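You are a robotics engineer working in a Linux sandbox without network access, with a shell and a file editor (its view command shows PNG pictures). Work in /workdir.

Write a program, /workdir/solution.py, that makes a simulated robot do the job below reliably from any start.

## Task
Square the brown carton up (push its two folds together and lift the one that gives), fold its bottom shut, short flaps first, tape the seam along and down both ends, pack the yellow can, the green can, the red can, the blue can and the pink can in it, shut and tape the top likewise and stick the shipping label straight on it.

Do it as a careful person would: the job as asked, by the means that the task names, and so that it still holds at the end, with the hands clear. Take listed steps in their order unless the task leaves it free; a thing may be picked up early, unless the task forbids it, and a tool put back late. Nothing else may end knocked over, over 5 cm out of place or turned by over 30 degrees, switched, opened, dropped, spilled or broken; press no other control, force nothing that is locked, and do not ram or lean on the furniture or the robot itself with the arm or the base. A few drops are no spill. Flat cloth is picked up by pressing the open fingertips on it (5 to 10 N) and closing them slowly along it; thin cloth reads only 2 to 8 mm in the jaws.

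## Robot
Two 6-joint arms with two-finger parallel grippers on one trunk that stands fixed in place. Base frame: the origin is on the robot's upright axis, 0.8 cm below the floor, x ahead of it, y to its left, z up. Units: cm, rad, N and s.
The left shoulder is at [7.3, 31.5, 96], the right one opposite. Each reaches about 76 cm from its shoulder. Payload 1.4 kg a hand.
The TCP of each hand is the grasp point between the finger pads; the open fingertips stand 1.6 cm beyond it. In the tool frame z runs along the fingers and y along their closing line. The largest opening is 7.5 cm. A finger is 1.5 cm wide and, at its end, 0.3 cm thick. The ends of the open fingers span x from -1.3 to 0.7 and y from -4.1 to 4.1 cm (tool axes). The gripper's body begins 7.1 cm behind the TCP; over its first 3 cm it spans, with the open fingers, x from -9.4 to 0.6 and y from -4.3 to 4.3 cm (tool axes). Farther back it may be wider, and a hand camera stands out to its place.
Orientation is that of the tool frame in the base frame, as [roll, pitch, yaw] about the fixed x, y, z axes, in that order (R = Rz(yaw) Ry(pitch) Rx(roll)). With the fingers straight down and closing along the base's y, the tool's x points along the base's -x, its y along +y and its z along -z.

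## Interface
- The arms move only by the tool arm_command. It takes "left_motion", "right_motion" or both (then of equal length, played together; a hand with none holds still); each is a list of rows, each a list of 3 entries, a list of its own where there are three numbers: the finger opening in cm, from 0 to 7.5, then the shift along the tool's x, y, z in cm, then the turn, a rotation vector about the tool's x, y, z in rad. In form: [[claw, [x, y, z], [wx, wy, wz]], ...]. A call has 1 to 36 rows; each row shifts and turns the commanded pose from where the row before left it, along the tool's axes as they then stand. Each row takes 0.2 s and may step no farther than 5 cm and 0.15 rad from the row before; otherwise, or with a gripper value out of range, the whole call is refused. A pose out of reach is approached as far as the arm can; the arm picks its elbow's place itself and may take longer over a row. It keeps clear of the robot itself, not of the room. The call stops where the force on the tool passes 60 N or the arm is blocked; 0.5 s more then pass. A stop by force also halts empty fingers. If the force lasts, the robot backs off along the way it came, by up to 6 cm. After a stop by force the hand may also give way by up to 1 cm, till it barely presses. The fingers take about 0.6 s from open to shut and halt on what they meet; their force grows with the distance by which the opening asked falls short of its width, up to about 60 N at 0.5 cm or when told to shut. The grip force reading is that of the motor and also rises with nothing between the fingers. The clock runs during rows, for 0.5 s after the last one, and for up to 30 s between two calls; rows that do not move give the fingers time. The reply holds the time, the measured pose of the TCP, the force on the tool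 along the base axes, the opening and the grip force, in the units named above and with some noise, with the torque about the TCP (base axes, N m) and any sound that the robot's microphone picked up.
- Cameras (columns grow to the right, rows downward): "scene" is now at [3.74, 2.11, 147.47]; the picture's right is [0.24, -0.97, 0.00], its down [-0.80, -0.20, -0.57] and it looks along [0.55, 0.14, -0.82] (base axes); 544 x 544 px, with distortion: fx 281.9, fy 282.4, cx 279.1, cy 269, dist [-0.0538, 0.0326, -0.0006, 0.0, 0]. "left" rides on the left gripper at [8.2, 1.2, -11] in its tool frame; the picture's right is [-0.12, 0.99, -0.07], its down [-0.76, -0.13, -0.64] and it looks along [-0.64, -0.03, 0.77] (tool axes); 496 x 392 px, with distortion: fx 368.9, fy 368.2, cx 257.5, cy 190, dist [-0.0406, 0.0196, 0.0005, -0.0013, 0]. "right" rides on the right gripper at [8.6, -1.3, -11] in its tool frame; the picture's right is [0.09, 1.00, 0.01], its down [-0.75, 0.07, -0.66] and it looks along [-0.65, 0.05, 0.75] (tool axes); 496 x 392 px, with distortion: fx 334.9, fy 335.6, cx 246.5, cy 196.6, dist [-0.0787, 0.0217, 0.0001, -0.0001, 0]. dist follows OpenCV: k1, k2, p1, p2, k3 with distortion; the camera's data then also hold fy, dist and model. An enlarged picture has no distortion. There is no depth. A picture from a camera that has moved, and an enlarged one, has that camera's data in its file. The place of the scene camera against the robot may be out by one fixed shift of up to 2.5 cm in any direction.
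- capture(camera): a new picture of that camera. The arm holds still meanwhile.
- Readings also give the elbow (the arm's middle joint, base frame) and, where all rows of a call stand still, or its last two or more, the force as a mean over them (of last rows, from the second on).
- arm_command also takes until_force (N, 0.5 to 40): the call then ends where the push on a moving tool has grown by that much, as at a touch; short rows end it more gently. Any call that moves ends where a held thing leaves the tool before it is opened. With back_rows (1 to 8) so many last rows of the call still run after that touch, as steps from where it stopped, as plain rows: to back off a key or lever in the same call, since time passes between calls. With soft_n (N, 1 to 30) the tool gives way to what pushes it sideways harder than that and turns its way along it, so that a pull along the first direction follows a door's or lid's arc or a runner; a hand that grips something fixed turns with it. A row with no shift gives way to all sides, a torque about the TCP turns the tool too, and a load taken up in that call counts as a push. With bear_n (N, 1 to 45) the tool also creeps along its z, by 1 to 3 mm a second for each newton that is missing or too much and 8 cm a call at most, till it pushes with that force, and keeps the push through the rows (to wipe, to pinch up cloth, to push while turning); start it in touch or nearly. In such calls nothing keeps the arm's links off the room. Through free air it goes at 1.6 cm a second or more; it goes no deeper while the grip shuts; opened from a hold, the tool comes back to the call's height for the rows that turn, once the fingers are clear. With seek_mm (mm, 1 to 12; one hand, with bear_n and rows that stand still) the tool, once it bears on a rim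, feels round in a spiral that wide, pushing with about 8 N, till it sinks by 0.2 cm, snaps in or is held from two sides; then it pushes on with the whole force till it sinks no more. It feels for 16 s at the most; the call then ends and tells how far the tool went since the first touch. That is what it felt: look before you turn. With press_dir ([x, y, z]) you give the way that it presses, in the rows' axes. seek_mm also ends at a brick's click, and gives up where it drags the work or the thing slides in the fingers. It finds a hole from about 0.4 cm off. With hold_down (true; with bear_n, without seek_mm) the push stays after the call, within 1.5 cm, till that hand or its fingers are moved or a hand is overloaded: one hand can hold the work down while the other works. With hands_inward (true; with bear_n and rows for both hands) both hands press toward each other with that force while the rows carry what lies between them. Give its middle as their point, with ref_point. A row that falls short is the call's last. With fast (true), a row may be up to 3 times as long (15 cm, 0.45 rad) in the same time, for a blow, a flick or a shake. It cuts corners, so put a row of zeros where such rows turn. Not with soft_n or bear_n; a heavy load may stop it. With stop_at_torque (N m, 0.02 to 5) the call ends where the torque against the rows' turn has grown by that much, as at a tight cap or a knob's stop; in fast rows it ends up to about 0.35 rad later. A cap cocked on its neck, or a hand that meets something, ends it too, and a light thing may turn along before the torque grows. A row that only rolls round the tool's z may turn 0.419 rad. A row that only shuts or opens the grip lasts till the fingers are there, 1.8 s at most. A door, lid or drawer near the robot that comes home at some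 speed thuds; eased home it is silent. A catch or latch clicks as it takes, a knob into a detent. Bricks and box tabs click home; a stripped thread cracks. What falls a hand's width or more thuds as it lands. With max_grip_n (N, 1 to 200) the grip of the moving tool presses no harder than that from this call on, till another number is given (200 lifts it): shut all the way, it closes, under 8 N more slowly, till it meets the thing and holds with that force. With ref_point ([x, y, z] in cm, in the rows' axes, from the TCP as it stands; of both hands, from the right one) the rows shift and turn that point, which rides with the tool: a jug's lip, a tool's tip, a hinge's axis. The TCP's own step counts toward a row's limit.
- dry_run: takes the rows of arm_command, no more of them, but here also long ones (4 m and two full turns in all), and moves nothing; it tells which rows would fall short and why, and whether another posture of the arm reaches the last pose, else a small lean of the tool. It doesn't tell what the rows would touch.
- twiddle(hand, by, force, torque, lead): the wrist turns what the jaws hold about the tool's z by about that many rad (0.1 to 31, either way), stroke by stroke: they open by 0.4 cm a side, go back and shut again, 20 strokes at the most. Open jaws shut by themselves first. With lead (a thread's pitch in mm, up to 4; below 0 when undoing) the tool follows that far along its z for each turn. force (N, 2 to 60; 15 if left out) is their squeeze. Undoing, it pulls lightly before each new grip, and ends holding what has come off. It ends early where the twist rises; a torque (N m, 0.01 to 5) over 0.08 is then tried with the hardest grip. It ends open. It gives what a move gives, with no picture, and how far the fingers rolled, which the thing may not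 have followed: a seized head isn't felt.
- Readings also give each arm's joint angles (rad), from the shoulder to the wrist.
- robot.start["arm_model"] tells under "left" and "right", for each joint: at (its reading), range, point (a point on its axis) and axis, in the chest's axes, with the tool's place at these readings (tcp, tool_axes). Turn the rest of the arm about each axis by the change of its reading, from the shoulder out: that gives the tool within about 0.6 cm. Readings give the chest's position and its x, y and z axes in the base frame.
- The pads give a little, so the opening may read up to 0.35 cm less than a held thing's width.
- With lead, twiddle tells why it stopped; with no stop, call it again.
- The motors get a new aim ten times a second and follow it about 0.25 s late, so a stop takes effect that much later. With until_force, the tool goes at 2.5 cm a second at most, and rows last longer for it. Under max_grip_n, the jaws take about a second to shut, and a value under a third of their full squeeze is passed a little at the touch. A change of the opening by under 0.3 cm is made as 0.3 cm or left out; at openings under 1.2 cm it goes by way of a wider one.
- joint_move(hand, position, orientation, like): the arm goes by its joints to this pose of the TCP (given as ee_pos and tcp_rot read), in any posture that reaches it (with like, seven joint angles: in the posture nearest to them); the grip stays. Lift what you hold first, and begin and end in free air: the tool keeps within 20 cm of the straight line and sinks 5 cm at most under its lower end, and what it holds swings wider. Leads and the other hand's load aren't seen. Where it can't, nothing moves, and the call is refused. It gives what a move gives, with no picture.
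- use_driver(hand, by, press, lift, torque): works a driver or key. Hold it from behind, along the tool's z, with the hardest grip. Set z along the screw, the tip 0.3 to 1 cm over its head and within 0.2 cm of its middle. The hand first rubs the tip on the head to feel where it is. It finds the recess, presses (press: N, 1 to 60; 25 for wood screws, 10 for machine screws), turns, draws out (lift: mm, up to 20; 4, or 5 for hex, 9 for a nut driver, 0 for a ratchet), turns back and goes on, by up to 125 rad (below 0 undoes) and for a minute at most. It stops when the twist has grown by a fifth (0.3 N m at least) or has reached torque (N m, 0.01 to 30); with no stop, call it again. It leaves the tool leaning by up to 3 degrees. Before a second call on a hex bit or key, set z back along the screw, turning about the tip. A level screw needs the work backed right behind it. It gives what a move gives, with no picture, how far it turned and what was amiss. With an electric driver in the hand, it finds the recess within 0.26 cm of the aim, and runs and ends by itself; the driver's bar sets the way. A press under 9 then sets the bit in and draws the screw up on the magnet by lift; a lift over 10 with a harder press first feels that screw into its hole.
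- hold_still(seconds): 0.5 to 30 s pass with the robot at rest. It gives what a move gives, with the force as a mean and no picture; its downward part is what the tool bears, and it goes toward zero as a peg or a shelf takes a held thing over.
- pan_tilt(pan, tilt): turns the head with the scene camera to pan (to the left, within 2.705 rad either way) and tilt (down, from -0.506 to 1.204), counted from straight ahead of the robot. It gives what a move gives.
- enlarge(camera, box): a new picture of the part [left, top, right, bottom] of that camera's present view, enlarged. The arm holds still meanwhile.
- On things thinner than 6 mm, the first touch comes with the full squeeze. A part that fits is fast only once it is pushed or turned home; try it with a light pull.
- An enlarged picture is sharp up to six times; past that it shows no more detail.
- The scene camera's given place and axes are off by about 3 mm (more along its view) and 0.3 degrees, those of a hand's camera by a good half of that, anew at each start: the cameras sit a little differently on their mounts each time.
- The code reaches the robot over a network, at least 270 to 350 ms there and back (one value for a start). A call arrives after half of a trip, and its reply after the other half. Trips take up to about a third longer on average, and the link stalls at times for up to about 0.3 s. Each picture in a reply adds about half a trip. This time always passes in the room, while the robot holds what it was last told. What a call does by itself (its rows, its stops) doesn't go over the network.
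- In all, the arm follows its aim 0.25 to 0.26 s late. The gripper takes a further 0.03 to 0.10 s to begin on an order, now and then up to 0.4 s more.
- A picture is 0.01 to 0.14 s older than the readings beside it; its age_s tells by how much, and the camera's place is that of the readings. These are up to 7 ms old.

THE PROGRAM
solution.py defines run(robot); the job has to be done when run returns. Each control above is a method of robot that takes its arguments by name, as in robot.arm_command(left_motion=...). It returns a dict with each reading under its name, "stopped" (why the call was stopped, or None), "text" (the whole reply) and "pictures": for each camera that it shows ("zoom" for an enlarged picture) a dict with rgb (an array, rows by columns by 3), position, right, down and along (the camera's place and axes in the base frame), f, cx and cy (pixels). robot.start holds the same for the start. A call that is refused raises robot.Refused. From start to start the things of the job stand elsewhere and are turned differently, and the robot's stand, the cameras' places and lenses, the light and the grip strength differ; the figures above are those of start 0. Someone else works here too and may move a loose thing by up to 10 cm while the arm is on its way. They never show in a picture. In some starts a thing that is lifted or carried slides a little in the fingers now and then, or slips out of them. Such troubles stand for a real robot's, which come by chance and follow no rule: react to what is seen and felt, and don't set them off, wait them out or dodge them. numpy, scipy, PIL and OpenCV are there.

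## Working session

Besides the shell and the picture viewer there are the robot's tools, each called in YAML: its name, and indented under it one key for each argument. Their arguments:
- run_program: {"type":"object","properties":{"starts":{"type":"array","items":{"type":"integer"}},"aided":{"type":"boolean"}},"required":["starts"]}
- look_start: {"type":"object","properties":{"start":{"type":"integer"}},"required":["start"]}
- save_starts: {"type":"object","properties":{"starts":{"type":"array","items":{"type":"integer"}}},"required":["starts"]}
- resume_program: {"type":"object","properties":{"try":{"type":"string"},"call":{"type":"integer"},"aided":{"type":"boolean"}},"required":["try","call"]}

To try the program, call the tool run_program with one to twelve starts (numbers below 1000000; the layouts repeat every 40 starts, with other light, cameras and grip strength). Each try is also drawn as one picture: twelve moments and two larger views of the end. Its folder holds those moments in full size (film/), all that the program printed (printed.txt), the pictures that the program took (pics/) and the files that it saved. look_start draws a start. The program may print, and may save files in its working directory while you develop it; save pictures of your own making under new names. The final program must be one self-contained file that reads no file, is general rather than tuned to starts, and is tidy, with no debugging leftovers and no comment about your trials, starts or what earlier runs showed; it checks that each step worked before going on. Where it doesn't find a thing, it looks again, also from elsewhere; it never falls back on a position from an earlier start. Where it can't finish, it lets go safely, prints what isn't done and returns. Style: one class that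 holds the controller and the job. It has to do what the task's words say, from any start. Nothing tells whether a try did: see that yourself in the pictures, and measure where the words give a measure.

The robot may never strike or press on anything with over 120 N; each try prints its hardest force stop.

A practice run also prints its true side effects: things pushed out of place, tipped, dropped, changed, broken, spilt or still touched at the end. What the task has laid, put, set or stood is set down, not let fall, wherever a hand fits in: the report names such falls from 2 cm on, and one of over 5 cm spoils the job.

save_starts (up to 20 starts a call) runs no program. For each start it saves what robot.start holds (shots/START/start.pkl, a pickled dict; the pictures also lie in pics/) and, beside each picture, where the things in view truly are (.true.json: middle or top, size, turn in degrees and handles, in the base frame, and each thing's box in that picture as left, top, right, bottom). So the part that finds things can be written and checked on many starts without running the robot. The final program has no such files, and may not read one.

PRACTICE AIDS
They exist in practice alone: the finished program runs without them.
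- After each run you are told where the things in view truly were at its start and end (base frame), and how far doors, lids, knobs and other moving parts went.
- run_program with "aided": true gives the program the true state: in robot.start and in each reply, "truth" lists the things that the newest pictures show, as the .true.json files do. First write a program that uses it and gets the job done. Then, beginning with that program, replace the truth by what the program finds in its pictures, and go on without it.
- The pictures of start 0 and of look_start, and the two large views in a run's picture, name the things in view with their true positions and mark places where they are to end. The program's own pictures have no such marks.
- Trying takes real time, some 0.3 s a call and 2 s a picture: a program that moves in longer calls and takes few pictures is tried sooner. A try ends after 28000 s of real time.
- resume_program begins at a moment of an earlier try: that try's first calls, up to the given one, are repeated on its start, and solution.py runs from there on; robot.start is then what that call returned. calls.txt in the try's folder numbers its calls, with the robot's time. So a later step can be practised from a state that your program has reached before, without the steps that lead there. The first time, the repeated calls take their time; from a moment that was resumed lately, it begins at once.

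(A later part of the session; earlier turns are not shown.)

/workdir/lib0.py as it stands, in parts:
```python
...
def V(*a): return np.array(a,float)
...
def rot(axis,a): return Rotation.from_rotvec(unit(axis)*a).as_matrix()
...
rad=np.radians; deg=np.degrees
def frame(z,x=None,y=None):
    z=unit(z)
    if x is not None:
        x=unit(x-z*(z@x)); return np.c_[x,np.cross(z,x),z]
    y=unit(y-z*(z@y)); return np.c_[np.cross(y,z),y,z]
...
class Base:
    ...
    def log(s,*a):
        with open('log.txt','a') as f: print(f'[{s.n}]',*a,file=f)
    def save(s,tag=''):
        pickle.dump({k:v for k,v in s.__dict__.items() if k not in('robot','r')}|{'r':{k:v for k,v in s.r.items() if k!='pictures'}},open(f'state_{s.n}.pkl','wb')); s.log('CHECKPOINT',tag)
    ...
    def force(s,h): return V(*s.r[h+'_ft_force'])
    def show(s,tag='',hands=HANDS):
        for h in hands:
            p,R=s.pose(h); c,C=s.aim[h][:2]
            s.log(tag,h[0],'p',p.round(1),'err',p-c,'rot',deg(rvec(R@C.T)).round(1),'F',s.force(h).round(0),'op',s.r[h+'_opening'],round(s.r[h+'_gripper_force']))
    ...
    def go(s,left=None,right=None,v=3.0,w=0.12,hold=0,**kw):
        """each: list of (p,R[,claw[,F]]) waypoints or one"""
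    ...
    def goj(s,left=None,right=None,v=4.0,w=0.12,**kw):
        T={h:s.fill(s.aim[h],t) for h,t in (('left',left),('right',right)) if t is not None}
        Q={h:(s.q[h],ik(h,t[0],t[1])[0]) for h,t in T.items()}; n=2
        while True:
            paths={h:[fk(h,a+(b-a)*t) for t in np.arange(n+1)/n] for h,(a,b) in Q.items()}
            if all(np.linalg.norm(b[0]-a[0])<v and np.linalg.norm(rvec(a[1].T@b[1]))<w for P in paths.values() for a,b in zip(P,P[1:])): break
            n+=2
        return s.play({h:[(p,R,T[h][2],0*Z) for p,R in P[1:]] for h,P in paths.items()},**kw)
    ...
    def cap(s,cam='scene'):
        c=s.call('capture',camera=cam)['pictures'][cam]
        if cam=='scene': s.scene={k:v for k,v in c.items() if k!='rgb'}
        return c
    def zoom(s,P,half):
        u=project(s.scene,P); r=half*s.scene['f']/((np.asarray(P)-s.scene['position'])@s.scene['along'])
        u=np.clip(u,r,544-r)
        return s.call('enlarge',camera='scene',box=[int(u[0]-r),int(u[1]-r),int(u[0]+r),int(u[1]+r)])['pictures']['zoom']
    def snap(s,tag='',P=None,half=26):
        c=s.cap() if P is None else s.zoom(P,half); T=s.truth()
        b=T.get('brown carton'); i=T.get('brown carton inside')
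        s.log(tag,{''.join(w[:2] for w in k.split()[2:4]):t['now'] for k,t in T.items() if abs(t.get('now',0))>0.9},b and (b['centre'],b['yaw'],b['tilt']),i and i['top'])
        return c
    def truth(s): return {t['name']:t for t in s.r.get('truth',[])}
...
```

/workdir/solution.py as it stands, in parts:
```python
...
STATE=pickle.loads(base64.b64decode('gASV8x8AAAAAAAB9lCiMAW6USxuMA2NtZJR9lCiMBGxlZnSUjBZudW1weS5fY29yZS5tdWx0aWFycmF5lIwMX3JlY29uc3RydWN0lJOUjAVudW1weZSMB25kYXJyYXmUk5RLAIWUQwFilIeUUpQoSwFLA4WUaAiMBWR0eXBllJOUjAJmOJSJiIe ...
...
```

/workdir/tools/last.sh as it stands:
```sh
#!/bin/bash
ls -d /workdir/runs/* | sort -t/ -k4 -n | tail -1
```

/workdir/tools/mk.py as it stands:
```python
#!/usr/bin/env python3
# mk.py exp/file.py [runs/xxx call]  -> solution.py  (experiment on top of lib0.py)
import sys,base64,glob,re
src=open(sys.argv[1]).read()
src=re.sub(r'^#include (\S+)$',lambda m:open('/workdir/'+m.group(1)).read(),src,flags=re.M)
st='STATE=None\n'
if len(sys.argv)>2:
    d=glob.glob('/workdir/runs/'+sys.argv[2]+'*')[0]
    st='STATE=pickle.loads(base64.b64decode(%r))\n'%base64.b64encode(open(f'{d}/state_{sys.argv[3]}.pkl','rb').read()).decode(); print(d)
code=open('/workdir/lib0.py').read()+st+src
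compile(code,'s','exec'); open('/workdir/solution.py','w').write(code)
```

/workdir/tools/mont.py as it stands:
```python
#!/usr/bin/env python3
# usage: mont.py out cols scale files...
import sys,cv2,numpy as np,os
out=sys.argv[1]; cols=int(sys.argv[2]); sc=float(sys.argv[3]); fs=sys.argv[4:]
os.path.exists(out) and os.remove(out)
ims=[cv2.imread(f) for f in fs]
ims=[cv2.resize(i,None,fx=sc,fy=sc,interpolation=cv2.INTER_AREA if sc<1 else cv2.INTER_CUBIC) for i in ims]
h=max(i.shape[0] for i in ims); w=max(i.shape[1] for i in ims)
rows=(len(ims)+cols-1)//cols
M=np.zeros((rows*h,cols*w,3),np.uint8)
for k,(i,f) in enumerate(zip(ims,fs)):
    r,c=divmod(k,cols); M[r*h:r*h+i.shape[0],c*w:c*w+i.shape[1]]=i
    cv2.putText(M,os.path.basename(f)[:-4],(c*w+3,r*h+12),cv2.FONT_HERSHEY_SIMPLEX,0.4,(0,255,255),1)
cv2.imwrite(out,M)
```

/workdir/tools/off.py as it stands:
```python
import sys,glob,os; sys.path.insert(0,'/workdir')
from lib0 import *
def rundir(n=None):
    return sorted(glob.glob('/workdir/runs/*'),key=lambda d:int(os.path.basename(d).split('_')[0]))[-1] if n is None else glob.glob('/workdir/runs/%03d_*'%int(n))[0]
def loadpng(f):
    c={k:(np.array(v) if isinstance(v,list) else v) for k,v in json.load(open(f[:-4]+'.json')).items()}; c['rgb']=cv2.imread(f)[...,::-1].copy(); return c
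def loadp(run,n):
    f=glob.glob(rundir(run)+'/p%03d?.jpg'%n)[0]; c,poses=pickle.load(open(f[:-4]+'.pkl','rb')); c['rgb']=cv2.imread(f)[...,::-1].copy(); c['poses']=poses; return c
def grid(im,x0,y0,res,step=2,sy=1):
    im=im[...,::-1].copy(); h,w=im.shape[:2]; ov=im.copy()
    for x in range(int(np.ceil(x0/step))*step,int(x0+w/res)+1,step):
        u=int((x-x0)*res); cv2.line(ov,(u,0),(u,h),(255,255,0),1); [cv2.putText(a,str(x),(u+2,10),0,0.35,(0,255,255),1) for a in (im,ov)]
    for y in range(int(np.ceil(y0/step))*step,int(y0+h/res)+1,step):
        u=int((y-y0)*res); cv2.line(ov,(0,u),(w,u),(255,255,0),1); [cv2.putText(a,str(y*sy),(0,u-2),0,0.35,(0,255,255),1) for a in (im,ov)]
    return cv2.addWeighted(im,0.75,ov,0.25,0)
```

```bash
cd /workdir
cat > exp/e08.py <<'E'
ROLLER=V(14.15,-5.05,0)
def gunpose(roller,psi,phi,grip,Rg):
    """tool pose for roller place, azimuth of -gun z, angle of up in gun frame"""
    gz=-V(np.cos(psi),np.sin(psi),0); G=frame(gz,x=Z)@rot(Z,-phi)
    return roller+G@(grip-ROLLER),G@Rg
def run(robot):
    s=Base(robot,STATE); R=('right',); T=s.truth()
    g=T['red tape gun']; G=rot(Z,rad(g['yaw'])); c=V(*g['centre']); z0=g['foot_top_z'][0]
    grip=V(-6.5,-1.6,-0.7); Rg=frame(V(0.5,0,-0.87),x=X)
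    s.goj(left=(V(48,6,z0+12),frame(V(0.5,-0.5,-1),x=Y-X),0),right=(c+G@grip+12*Z,G@Rg,5))
    s.go(left=(V(48,6,z0+2.3),None,0,-12*Z),right=(c+G@grip,G@Rg),v=2); s.go(right=(None,None,0)); s.show('grip'); s.save()
    s.load['right']=(5,Rg.T@(V(2,-0.5,0)-grip))
    s.go(right=(c+G@grip+15*Z,None),v=1.5); s.show('lift',R)
    psi=rad(50); d=V(-np.sin(psi),np.cos(psi),0); A=V(48,-20,z0+2.3)
    P=lambda x,z,phi,F=0*Z:gunpose(A+x*d+z*Z,psi,rad(phi),grip,Rg)+(0,F)
    s.goj(right=P(0,6,150),v=2.5,w=0.1); s.show('above',R); s.cap(); s.log(s.truth().get('red tape gun'))
    s.go(right=P(0,0,150,-6*Z),v=1); s.show('press',R); s.zoom(A+5*d+4*Z,15); s.save()
    for x in (4,8,12):
        s.go(right=P(x,0,150,-6*Z),v=0.7); s.show('pull',R)
    s.snap('',A+5*d+4*Z,15)
    for x,z in ((13,3),(15,5)):
        s.go(right=P(x,z,150),v=0.7); s.show('air',R)
    s.snap('',A+5*d+4*Z,15); s.save()
    for phi in (190,215,235):
        s.go(right=P(15,5,phi),v=1); s.show('turn',R); s.snap('',A+5*d+4*Z,15)
    s.go(right=P(19,9,235),v=1); s.show('turn',R); s.snap('',A+5*d+4*Z,15)
E
tools/mk.py exp/e08.py
```

```text
(no output)
```

run_program:
  starts: [18]
  aided: true

```text
start 18: the program ran to its end; ended at 43 s after 23 calls; force stops 0; side effects: order box left is still touched; order gun is still touched; picture: runs/013_start18/film.png
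truly, at the start (base frame, cm): brown carton middle [42.5, 0.7, 73.6], turned -96.0 degrees; yellow can middle [58.5, 15.8, 77.7], turned 12.0 degrees; brown carton inside top [37.6, 1.2, 81.3], turned -96.0 degrees; green can middle [29.7, 30.5, 77.7], turned 168.0 degrees; red can middle [50.8, 28.5, 77.7], turned -164.0 degrees; blue can middle [43.2, 36.8, 77.7], turned 90.0 degrees; pink can middle [58.2, 24.2, 77.7], turned -165.0 degrees; shipping label middle [49.8, -45.8, 80.9], turned -96.0 degrees; red tape gun middle [33.6, -42.0, 76.3], turned -100.0 degrees; label feeder middle [52.3, -46.0, 77.2], turned -96.0 degrees; brown carton right bottom flap middle [31.7, -16.3, 73.9], turned to -0.0 degrees (shut 90.0, open 0.0); brown carton right wall middle [40.7, -17.2, 73.9], turned to 2.0 degrees (shut 90.0, open 0.0); brown carton back bottom flap middle [31.6, -13.2, 74.5], turned to 0.0 degrees (shut 90.0, open 0.0); brown carton back wall middle [41.0, -14.2, 74.5], turned to 178.0 degrees (shut 90.0, open 0.0); brown carton right top flap middle [49.6, -18.1, 73.9], turned to -0.0 degrees (shut 90.0, open 0.0); brown carton back top flap middle [50.3, -15.2, 74.5], turned to 0.0 degrees (shut 90.0, open 0.0)
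truly, at the end (base frame, cm): brown carton middle [45.2, -0.8, 73.6], turned -97.0 degrees; yellow can middle [58.5, 15.8, 77.7], turned 12.0 degrees; brown carton inside top [40.3, -0.2, 81.3], turned -97.0 degrees; green can middle [29.7, 30.5, 77.7], turned 168.0 degrees; red can middle [50.8, 28.5, 77.7], turned -164.0 degrees; blue can middle [43.2, 36.8, 77.7], turned 90.0 degrees; shipping label middle [49.8, -45.8, 80.9], turned -96.0 degrees; brown carton left wall middle [45.6, 2.2, 74.2], turned to 2.0 degrees (shut 90.0, open 0.0); brown carton left top flap middle [54.5, 1.0, 74.2], turned to 0.0 degrees (shut 90.0, open 0.0); red tape gun middle [44.7, -16.4, 88.9], turned 139.0 degrees; brown carton front top flap middle [54.5, -2.0, 73.6], turned to 0.0 degrees (shut 90.0, open 0.0); brown carton left bottom flap middle [36.7, 3.3, 74.2], turned to 0.0 degrees (shut 90.0, open 0.0); brown carton front bottom flap middle [35.9, 0.4, 73.6], turned to 0.0 degrees (shut 90.0, open 0.0); brown carton back top flap middle [52.6, -16.9, 74.5], turned to 0.0 degrees (shut 90.0, open 0.0); brown carton back wall middle [43.3, -15.7, 74.5], turned to 178.0 degrees (shut 90.0, open 0.0); brown carton back bottom flap middle [34.0, -14.5, 74.5], turned to 0.0 degrees (shut 90.0, open 0.0)
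truly, parts that move: brown carton right bottom flap turns from 90 (shut) to 0 (open) degrees: -0 at the start, -0 to -0 on the way, -0 at the end; brown carton right wall turns from 90 (shut) to 0 (open) degrees: 2 at the start, 2 to 2 on the way, 2 at the end; brown carton back bottom flap turns from 90 (shut) to 0 (open) degrees: 0 at the start, 0 to 0 on the way, 0 at the end; brown carton back wall turns from 90 (shut) to 0 (open) degrees: 178 at the start, 178 to 178 on the way, 178 at the end; brown carton right top flap turns from 90 (shut) to 0 (open) degrees: -0 at the start, -0 to -0 on the way, -0 at the end; brown carton back top flap turns from 90 (shut) to 0 (open) degrees: 0 at the start, 0 to 0 on the way, 0 at the end; brown carton left top flap turns from 90 (shut) to 0 (open) degrees: 0 at the start, 0 to 0 on the way, 0 at the end; brown carton left wall turns from 90 (shut) to 0 (open) degrees: 2 at the start, 2 to 2 on the way, 2 at the end
```

```bash
cd /workdir; d=$(tools/last.sh); cat $d/log.txt | awk '!/UNREACH/ || !(n++%8)'; tools/mont.py /tmp/a.png 4 0.65 $(ls $d/p*.jpg | tail -8)
```

```text
[3] grip l p [46.9  6.4 75.9] err [-1.08  0.43  0.23] rot [1.1 2.1 0.1] F [-5.  2. 20.] op 0.0 38
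[3] grip r p [ 32.9 -35.2  75.6] err [-0.24  0.07  0.02] rot [-0.3  0.2  0.5] F [-2. -1.  4.] op 2.19 53
[3] CHECKPOINT 
[4] lift r p [ 33.1 -35.4  90.9] err [-0.03 -0.03  0.28] rot [-0.9  0.6  0.9] F [ 0. -1. -6.] op 2.19 53
[5] above r p [ 43.1 -14.3 102.1] err [0.23 0.47 0.75] rot [ 0.1 -1.9  0.4] F [ 5.  2. -1.] op 2.19 53
[6] {'name': 'red tape gun', 'centre': [46.3, -17.8, 95.8], 'size': [30.7, 12.5, 5.8], 'yaw': -39.0, 'tilt': 91, 'foot_top_z': [79.3, 112.4], 'handles': [[41.8, -14.1, 103.3]]}
[7] press r p [ 43.5 -14.3  96.6] err [0.67 0.45 1.25] rot [ 0.3 -2.8  0.4] F [1. 0. 6.] op 2.19 54
[8] CHECKPOINT 
[9] pull r p [ 40.5 -12.6  96.2] err [ 0.7  -0.39  0.94] rot [-2.  -3.3 -0.2] F [4. 1. 2.] op 2.17 53
[10] pull r p [ 37.3 -10.   96.2] err [ 0.6  -0.42  0.87] rot [-2.  -3.  -0.5] F [ 3. -1. -0.] op 2.17 53
[11] pull r p [34.4 -7.6 96. ] err [ 0.72 -0.61  0.71] rot [-2.2 -3.1 -0.8] F [5. 1. 3.] op 2.17 53
[12]  {'lewa': 2.0, 'bawa': 178.0} ([45.1, -0.7, 73.6], -97.0, 0) [40.2, -0.1, 81.3]
[13] air r p [33.  -6.1 99. ] err [0.18 0.3  0.66] rot [ 0.9 -1.  -0. ] F [ 4.  2. -4.] op 2.17 53
[14] air r p [ 31.6  -5.  100.7] err [0.21 0.15 0.38] rot [ 0.7 -1.   0.3] F [ 1. -0. -8.] op 2.17 53
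[15]  {'lewa': 2.0, 'bawa': 178.0} ([45.1, -0.8, 73.6], -97.0, 0) [40.2, -0.1, 81.3]
[15] CHECKPOINT 
[16] turn r p [ 42.5 -14.3 100.6] err [0.2  0.02 0.18] rot [ 0.4 -0.9 -0.2] F [-6.  1. -6.] op 2.17 53
[17]  {'lewa': 2.0, 'bawa': 178.0} ([45.1, -0.8, 73.6], -97.0, 0) [40.2, -0.1, 81.3]
[18] turn r p [ 48.1 -19.2  95.7] err [-0.06  0.05  0.09] rot [ 0.4  0.3 -0.5] F [-11.   5.  -6.] op 2.17 53
[19]  {'lewa': 2.0, 'bawa': 178.0} ([45.2, -0.8, 73.6], -97.0, 0) [40.2, -0.1, 81.3]
[20] turn r p [ 51.3 -22.   89.8] err [-0.1  -0.01  0.03] rot [ 0.3  0.4 -0.1] F [-0. -1. -4.] op 2.17 53
[21]  {'lewa': 2.0, 'riwa': 2.0} ([45.2, -0.8, 73.6], -97.0, 0) [40.3, -0.2, 81.3]
[22] turn r p [ 48.4 -19.2  94.1] err [-0.02  0.22  0.41] rot [1.1 0.1 0.4] F [ 7. -4. -5.] op 2.17 53
[23]  {'lewa': 2.0, 'bawa': 178.0} ([45.2, -0.8, 73.6], -97.0, 0) [40.3, -0.2, 81.3]
```

View /tmp/a.png

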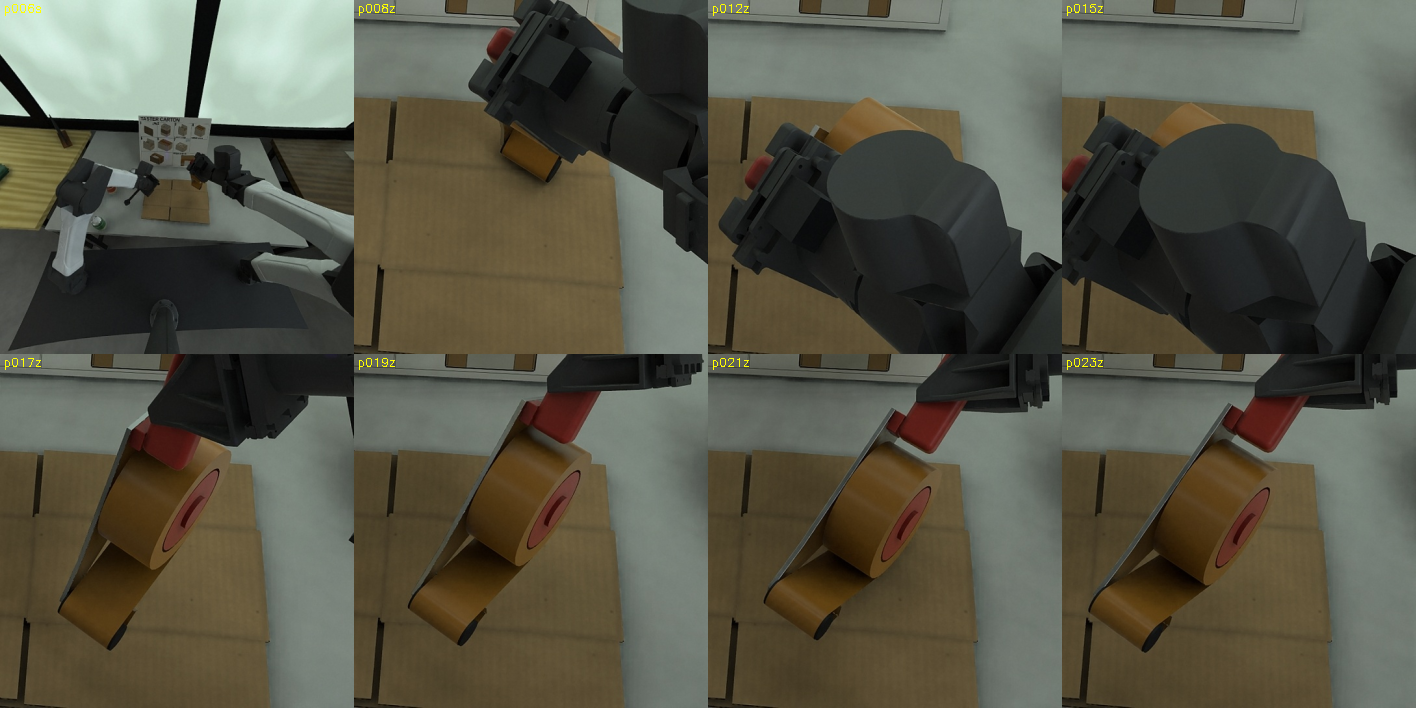

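```bash
cd /workdir; python3 - <<'E'
s=open('exp/e08.py').read()
s=s[:s.index("def run")]+'''def run(robot):
    s=Base(robot,STATE); R=('right',); z0=73.4
    grip=V(-6.5,-1.6,-0.7); Rg=frame(V(0.5,0,-0.87),x=X)
    psi=rad(50); d=V(-np.sin(psi),np.cos(psi),0); A=V(48,-20,z0+2.3)
    def P(x,z,phi,F=0*Z,t=0):
        c=A+x*d+z*Z; p,R=gunpose(c,psi,rad(phi),grip,Rg); Q=rot(d,rad(t)); return c+Q@(p-c),Q@R,0,F
    for phi,f,a,b in ((150,15,0,9),(110,10,0,6),(185,15,0,9),(212,12,0,9),(185,15,9,0)):
        s.go(right=[P(a,4,phi),P(a,0.5,phi,-f*Z)],v=2)
        s.go(right=[P(a,0.5,phi,-f*Z,t) for t in (7,-7,0)],v=1,hold=4); s.show('press',R)
        s.go(right=P(b,0.5,phi,-f*Z),v=0.7); s.show('pull',R)
        s.go(right=[P(b,4,phi),P(b+2,4,180)],v=2); s.zoom(A+5*d+2*Z,11)
'''
open('exp/e09.py','w').write(s)
E
tools/mk.py exp/e09.py 013 8
```

```text
/workdir/runs/013_start18
```

resume_program:
  try: "013_start18"
  call: 8

```text
start 18: the program ran to its end; ended at 80 s after 25 calls; force stops 0; side effects: order box left is still touched; order gun is still touched; picture: runs/014_start18/film.png
truly, at the start (base frame, cm): brown carton middle [42.5, 0.7, 73.6], turned -96.0 degrees; yellow can middle [58.5, 15.8, 77.7], turned 12.0 degrees; brown carton inside top [37.6, 1.2, 81.3], turned -96.0 degrees; green can middle [29.7, 30.5, 77.7], turned 168.0 degrees; red can middle [50.8, 28.5, 77.7], turned -164.0 degrees; blue can middle [43.2, 36.8, 77.7], turned 90.0 degrees; pink can middle [58.2, 24.2, 77.7], turned -165.0 degrees; shipping label middle [49.8, -45.8, 80.9], turned -96.0 degrees; red tape gun middle [33.6, -42.0, 76.3], turned -100.0 degrees; label feeder middle [52.3, -46.0, 77.2], turned -96.0 degrees; brown carton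 right bottom flap middle [31.7, -16.3, 73.9], turned to -0.0 degrees (shut 90.0, open 0.0); brown carton right wall middle [40.7, -17.2, 73.9], turned to 2.0 degrees (shut 90.0, open 0.0); brown carton back bottom flap middle [31.6, -13.2, 74.5], turned to 0.0 degrees (shut 90.0, open 0.0); brown carton back wall middle [41.0, -14.2, 74.5], turned to 178.0 degrees (shut 90.0, open 0.0); brown carton right top flap middle [49.6, -18.1, 73.9], turned to -0.0 degrees (shut 90.0, open 0.0); brown carton back top flap middle [50.3, -15.2, 74.5], turned to 0.0 degrees (shut 90.0, open 0.0)
truly, at the end (base frame, cm): brown carton middle [45.5, -0.9, 73.6], turned -99.0 degrees; yellow can middle [58.5, 15.8, 77.7], turned 12.0 degrees; brown carton inside top [40.6, -0.2, 81.3], turned -99.0 degrees; green can middle [29.7, 30.5, 77.7], turned 168.0 degrees; red can middle [50.8, 28.5, 77.7], turned -164.0 degrees; blue can middle [43.2, 36.8, 77.7], turned 90.0 degrees; pink can middle [58.2, 24.2, 77.7], turned -165.0 degrees; shipping label middle [49.8, -45.8, 80.9], turned -96.0 degrees; brown carton left wall middle [45.9, 2.1, 74.2], turned to 2.0 degrees (shut 90.0, open 0.0); brown carton left top flap middle [54.8, 0.7, 74.2], turned to 0.0 degrees (shut 90.0, open 0.0); red tape gun middle [50.6, -21.1, 100.1], turned -36.0 degrees; brown carton left bottom flap middle [37.0, 3.4, 74.2], turned to 0.0 degrees (shut 90.0, open 0.0); brown carton front bottom flap middle [36.2, 0.5, 73.6], turned to 0.0 degrees (shut 90.0, open 0.0); brown carton back wall middle [43.2, -15.7, 74.5], turned to 178.0 degrees (shut 90.0, open 0.0); brown carton back top flap middle [52.5, -17.1, 74.5], turned to 0.5 degrees (shut 90.0, open 0.0); brown carton back bottom flap middle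 [34.0, -14.3, 74.5], turned to 0.5 degrees (shut 90.0, open 0.0)
truly, parts that move: brown carton right bottom flap turns from 90 (shut) to 0 (open) degrees: -0 at the start, -0 to -0 on the way, -0 at the end; brown carton right wall turns from 90 (shut) to 0 (open) degrees: 2 at the start, 2 to 2 on the way, 2 at the end; brown carton back bottom flap turns from 90 (shut) to 0 (open) degrees: 0 at the start, 0 to 0.5 on the way, 0.5 at the end; brown carton back wall turns from 90 (shut) to 0 (open) degrees: 178 at the start, 178 to 178 on the way, 178 at the end; brown carton right top flap turns from 90 (shut) to 0 (open) degrees: -0 at the start, -0.1 to -0 on the way, -0.1 at the end; brown carton back top flap turns from 90 (shut) to 0 (open) degrees: 0 at the start, 0 to 0.5 on the way, 0.5 at the end; brown carton left top flap turns from 90 (shut) to 0 (open) degrees: 0 at the start, 0 to 0 on the way, 0 at the end; brown carton left wall turns from 90 (shut) to 0 (open) degrees: 2 at the start, 2 to 2 on the way, 2 at the end
```

```bash
cd /workdir; d=$(tools/last.sh); cat $d/log.txt | awk '!/UNREACH/ || !(n++%8)'; tools/mont.py /tmp/a.png 5 0.55 $(ls $d/p*.jpg | tail -8)
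```

```text
[10] press r p [ 43.2 -15.2  95.6] err [ 0.36 -0.45 -0.19] rot [-4.1 -2.   0.9] F [-2. -1.  7.] op 2.17 53
[11] pull r p [ 36.2 -11.   94.9] err [ 0.29 -2.08 -0.89] rot [-8.9 -2.4 -0.9] F [ 4. -0. 10.] op 2.17 53
[13] UNREACHABLE right [34.49 -7.75 87.38] [ 1.04  0.56  2.81 -1.59  2.22 -1.13] -0.05429469053131708
[14] UNREACHABLE right [34.49 -7.75 86.5 ] [ 1.04  0.62  2.81 -1.64  2.22 -1.13] -0.10740141617559584
[15] TEXT right hand out of reach, approached as far as the arm can: row 4 (row 4: the arm would meet the robot's body; short by 2.5 cm and 0.087 rad)
[15] press r p [33.9 -9.4 84.2] err [-0.58 -1.62 -2.33] rot [-15.1   2.5  -0.1] F [1. 2. 7.] op 2.17 53
[16] TEXT right hand out of reach, approached as far as the arm can: row 1 (row 1: the arm would meet the robot's body; short by 0.7 cm and 0.017 rad)
[16] pull r p [33.9 -9.4 84.2] err [ 3.98 -5.47 -2.33] rot [-15.3   2.5   0. ] F [2. 2. 6.] op 2.17 53
[20] press r p [ 51.  -25.3  91.2] err [-1.5  -2.44 -5.22] rot [ 2.  25.4 -3.6] F [-4.  1.  7.] op 2.22 53
[21] pull r p [ 43.8 -20.4  91.3] err [-1.78 -3.4  -5.17] rot [-0.1 25.5 -3.1] F [ 6. -3. 11.] op 2.23 53
[24] TEXT right hand out of reach, approached as far as the arm can: row 9 (row 9: the arm can't take that pose from this posture; short by 0.6 cm and 0.017 rad)
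[25] TEXT right hand out of reach, approached as far as the arm can: row 1 (row 1: the arm can't take that pose from this posture; short by 1.0 cm and 0.07 rad)
[25] press r p [ 60.7 -29.2  94.4] err [ 1.6  -0.8   2.47] rot [-10.3  -1.2   1.1] F [-2.  0. -3.] op 2.17 54
[26] pull r p [ 52.8 -23.6  93.6] err [ 0.66 -1.04  1.7 ] rot [-9.7 -1.4  0.5] F [10. -3. -4.] op 2.17 53
[30] press r p [ 43.1 -18.4  96.1] err [-2.45 -1.31 -0.36] rot [-6.5  4.9  0.2] F [-4. -0. -0.] op 2.17 53
[31] pull r p [ 50.3 -23.9  96. ] err [-2.17 -1.08 -0.5 ] rot [-7.6  6.4 -0.6] F [-7.  2. -5.] op 2.17 53
```

View /tmp/a.png

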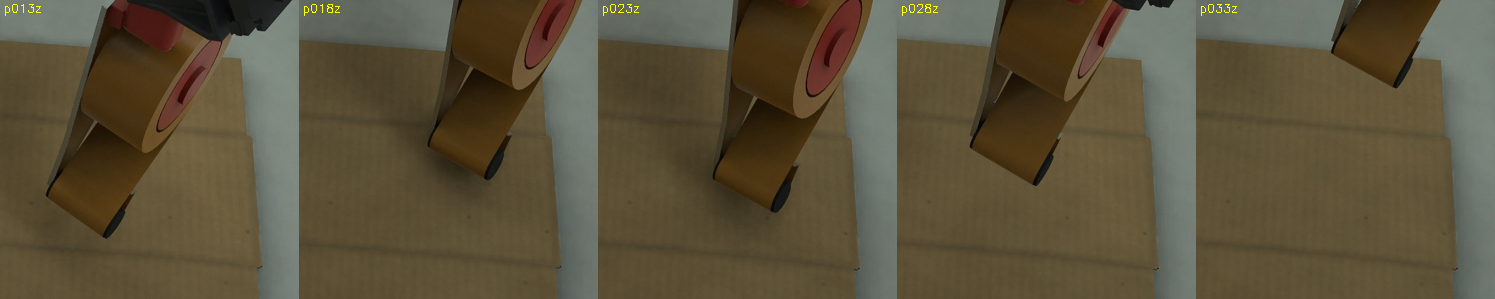

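```bash
cd /workdir; python3 - <<'E'
s=open('exp/e08.py').read()
s=s[:s.index("def run")]+'''def run(robot):
    s=Base(robot,STATE); R=('right',); z0=73.4
    grip=V(-6.5,-1.6,-0.7); Rg=frame(V(0.5,0,-0.87),x=X); s.point['right']=Rg.T@(ROLLER-grip)
    C=V(45.1,-0.7,z0); ex=rot(Z,rad(-97))@X; ey=np.cross(Z,ex)
    s.go(left=(s.aim['left'][0]+5*Z,None),right=(s.aim['right'][0]+6*Z,None))
    Rl=frame(ex-Z,x=-ey); s.goj(left=(C-9.5*ex+5*Z-1.6*Rl[:,2],Rl)); s.go(left=[(C-9.5*ex+1.3*Z-1.6*Rl[:,2],Rl),(None,None,0,-10*Z)],v=1)
    psi=rad(83); d=V(-np.sin(psi),np.cos(psi),0); A=C-3*ex+2.2*Z
    def P(x,z,phi,F=0*Z,t=0):
        c=A+x*d+z*Z; p,R=gunpose(c,psi,rad(phi),grip,Rg); Q=rot(d,rad(t)); return c+Q@(p-c),Q@R,0,F
    s.goj(right=P(0,5,150),v=2.5)
    phi,f=150,8
    s.go(right=P(0,0.3,phi,-f*Z),v=1,hold=3); s.show('press',R); s.save()
    for x in (1.5,3,4.5,9): s.go(right=P(x,0.3,phi,-f*Z),v=0.5); s.show('pull',R)
    s.go(right=[P(10,3,phi),P(11,3,190)],v=1); s.show('air',R); s.snap('',A+5*d+2*Z,11); s.cap('left')
    s.go(right=[P(11,3,220)],v=1); s.show('air',R); s.snap('',A+5*d+2*Z,11); s.cap('left')
'''
open('exp/e09.py','w').write(s)
E
tools/mk.py exp/e09.py 013 8
```

```text
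/workdir/runs/013_start18
```

resume_program:
  try: "013_start18"
  call: 8
  aided: true

```text
start 18: the program ran to its end; ended at 47 s after 15 calls; force stops 0; side effects: order box left is still touched; order gun is still touched; picture: runs/015_start18/film.png
truly, at the start (base frame, cm): brown carton middle [42.5, 0.7, 73.6], turned -96.0 degrees; yellow can middle [58.5, 15.8, 77.7], turned 12.0 degrees; brown carton inside top [37.6, 1.2, 81.3], turned -96.0 degrees; green can middle [29.7, 30.5, 77.7], turned 168.0 degrees; red can middle [50.8, 28.5, 77.7], turned -164.0 degrees; blue can middle [43.2, 36.8, 77.7], turned 90.0 degrees; pink can middle [58.2, 24.2, 77.7], turned -165.0 degrees; shipping label middle [49.8, -45.8, 80.9], turned -96.0 degrees; red tape gun middle [33.6, -42.0, 76.3], turned -100.0 degrees; label feeder middle [52.3, -46.0, 77.2], turned -96.0 degrees; brown carton right bottom flap middle [31.7, -16.3, 73.9], turned to -0.0 degrees (shut 90.0, open 0.0); brown carton right wall middle [40.7, -17.2, 73.9], turned to 2.0 degrees (shut 90.0, open 0.0); brown carton back bottom flap middle [31.6, -13.2, 74.5], turned to 0.0 degrees (shut 90.0, open 0.0); brown carton back wall middle [41.0, -14.2, 74.5], turned to 178.0 degrees (shut 90.0, open 0.0); brown carton right top flap middle [49.6, -18.1, 73.9], turned to -0.0 degrees (shut 90.0, open 0.0); brown carton back top flap middle [50.3, -15.2, 74.5], turned to 0.0 degrees (shut 90.0, open 0.0)
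truly, at the end (base frame, cm): brown carton middle [44.6, -0.5, 73.6], turned -96.0 degrees; yellow can middle [59.6, 16.4, 77.7], turned 11.0 degrees; brown carton inside top [39.6, 0.0, 81.3], turned -96.0 degrees; green can middle [29.7, 30.5, 77.7], turned 168.0 degrees; red can middle [50.8, 28.5, 77.7], turned -164.0 degrees; blue can middle [43.2, 36.8, 77.7], turned 90.0 degrees; pink can middle [58.2, 24.2, 77.7], turned -165.0 degrees; shipping label middle [49.8, -45.8, 80.9], turned -96.0 degrees; brown carton left wall middle [44.9, 2.5, 74.2], turned to 2.0 degrees (shut 90.0, open 0.0); red tape gun middle [46.3, 1.9, 84.4], turned 174.0 degrees; brown carton left top flap middle [53.8, 1.6, 74.2], turned to 0.0 degrees (shut 90.0, open 0.0); brown carton left bottom flap middle [35.9, 3.4, 74.2], turned to 0.3 degrees (shut 90.0, open 0.0); brown carton front top flap middle [53.9, -1.4, 73.6], turned to 0.0 degrees (shut 90.0, open 0.0); brown carton front bottom flap middle [35.2, 0.4, 73.6], turned to 0.0 degrees (shut 90.0, open 0.0); brown carton back top flap middle [52.4, -16.3, 74.5], turned to 0.0 degrees (shut 90.0, open 0.0); brown carton back wall middle [43.1, -15.4, 74.5], turned to 178.0 degrees (shut 90.0, open 0.0)
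truly, parts that move: brown carton right bottom flap turns from 90 (shut) to 0 (open) degrees: -0 at the start, -0 to -0 on the way, -0 at the end; brown carton right wall turns from 90 (shut) to 0 (open) degrees: 2 at the start, 2 to 2 on the way, 2 at the end; brown carton back bottom flap turns from 90 (shut) to 0 (open) degrees: 0 at the start, 0 to 0 on the way, 0 at the end; brown carton back wall turns from 90 (shut) to 0 (open) degrees: 178 at the start, 178 to 178 on the way, 178 at the end; brown carton right top flap turns from 90 (shut) to 0 (open) degrees: -0 at the start, -0 to -0 on the way, -0 at the end; brown carton back top flap turns from 90 (shut) to 0 (open) degrees: 0 at the start, 0 to 0 on the way, 0 at the end; brown carton left wall turns from 90 (shut) to 0 (open) degrees: 2 at the start, 2 to 2 on the way, 2 at the end; brown carton left top flap turns from 90 (shut) to 0 (open) degrees: 0 at the start, 0 to 0 on the way, 0 at the end
```

```bash
cd /workdir; d=$(tools/last.sh); cat $d/log.txt | awk '!/UNREACH/ || !(n++%8)'; tools/mont.py /tmp/a.png 4 0.65 $(ls $d/p*.jpg | tail -8)
```

```text
[13] press r p [38.1  4.5 96.6] err [-0.2   0.63  1.06] rot [ 1.8 -0.8  0.5] F [-0. -0.  7.] op 2.17 53
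[13] CHECKPOINT 
[14] pull r p [37.1  4.5 96.5] err [0.3  0.48 1.02] rot [ 1.5 -1.8  0. ] F [4. 2. 3.] op 2.17 53
[15] pull r p [35.8  4.6 96.5] err [0.53 0.32 0.96] rot [ 1.1 -2.2 -0.2] F [4. 1. 4.] op 2.17 53
[16] pull r p [34.4  4.7 96.4] err [0.56 0.25 0.9 ] rot [ 0.7 -2.5 -0.2] F [6. 5. 4.] op 2.17 53
[17] pull r p [29.9  5.2 96.4] err [0.54 0.29 0.92] rot [ 0.9 -2.2 -0.4] F [3. 2. 3.] op 2.17 53
[18] air r p [41.6  3.6 98.6] err [0.05 0.11 0.21] rot [ 0.6 -0.8  0.1] F [-9. -4. -7.] op 2.17 53
[19]  {'lewa': 2.0, 'bawa': 178.0} ([44.6, -0.5, 73.6], -96.0, 0) [39.6, 0.0, 81.3]
[21] air r p [50.2  2.5 91.8] err [-0.23  0.15 -0.42] rot [-0.2  0.5  0.1] F [-10.  -3.  -4.] op 2.17 53
[22]  {'lewa': 2.0, 'bawa': 178.0} ([44.6, -0.5, 73.6], -96.0, 0) [39.6, 0.0, 81.3]
```

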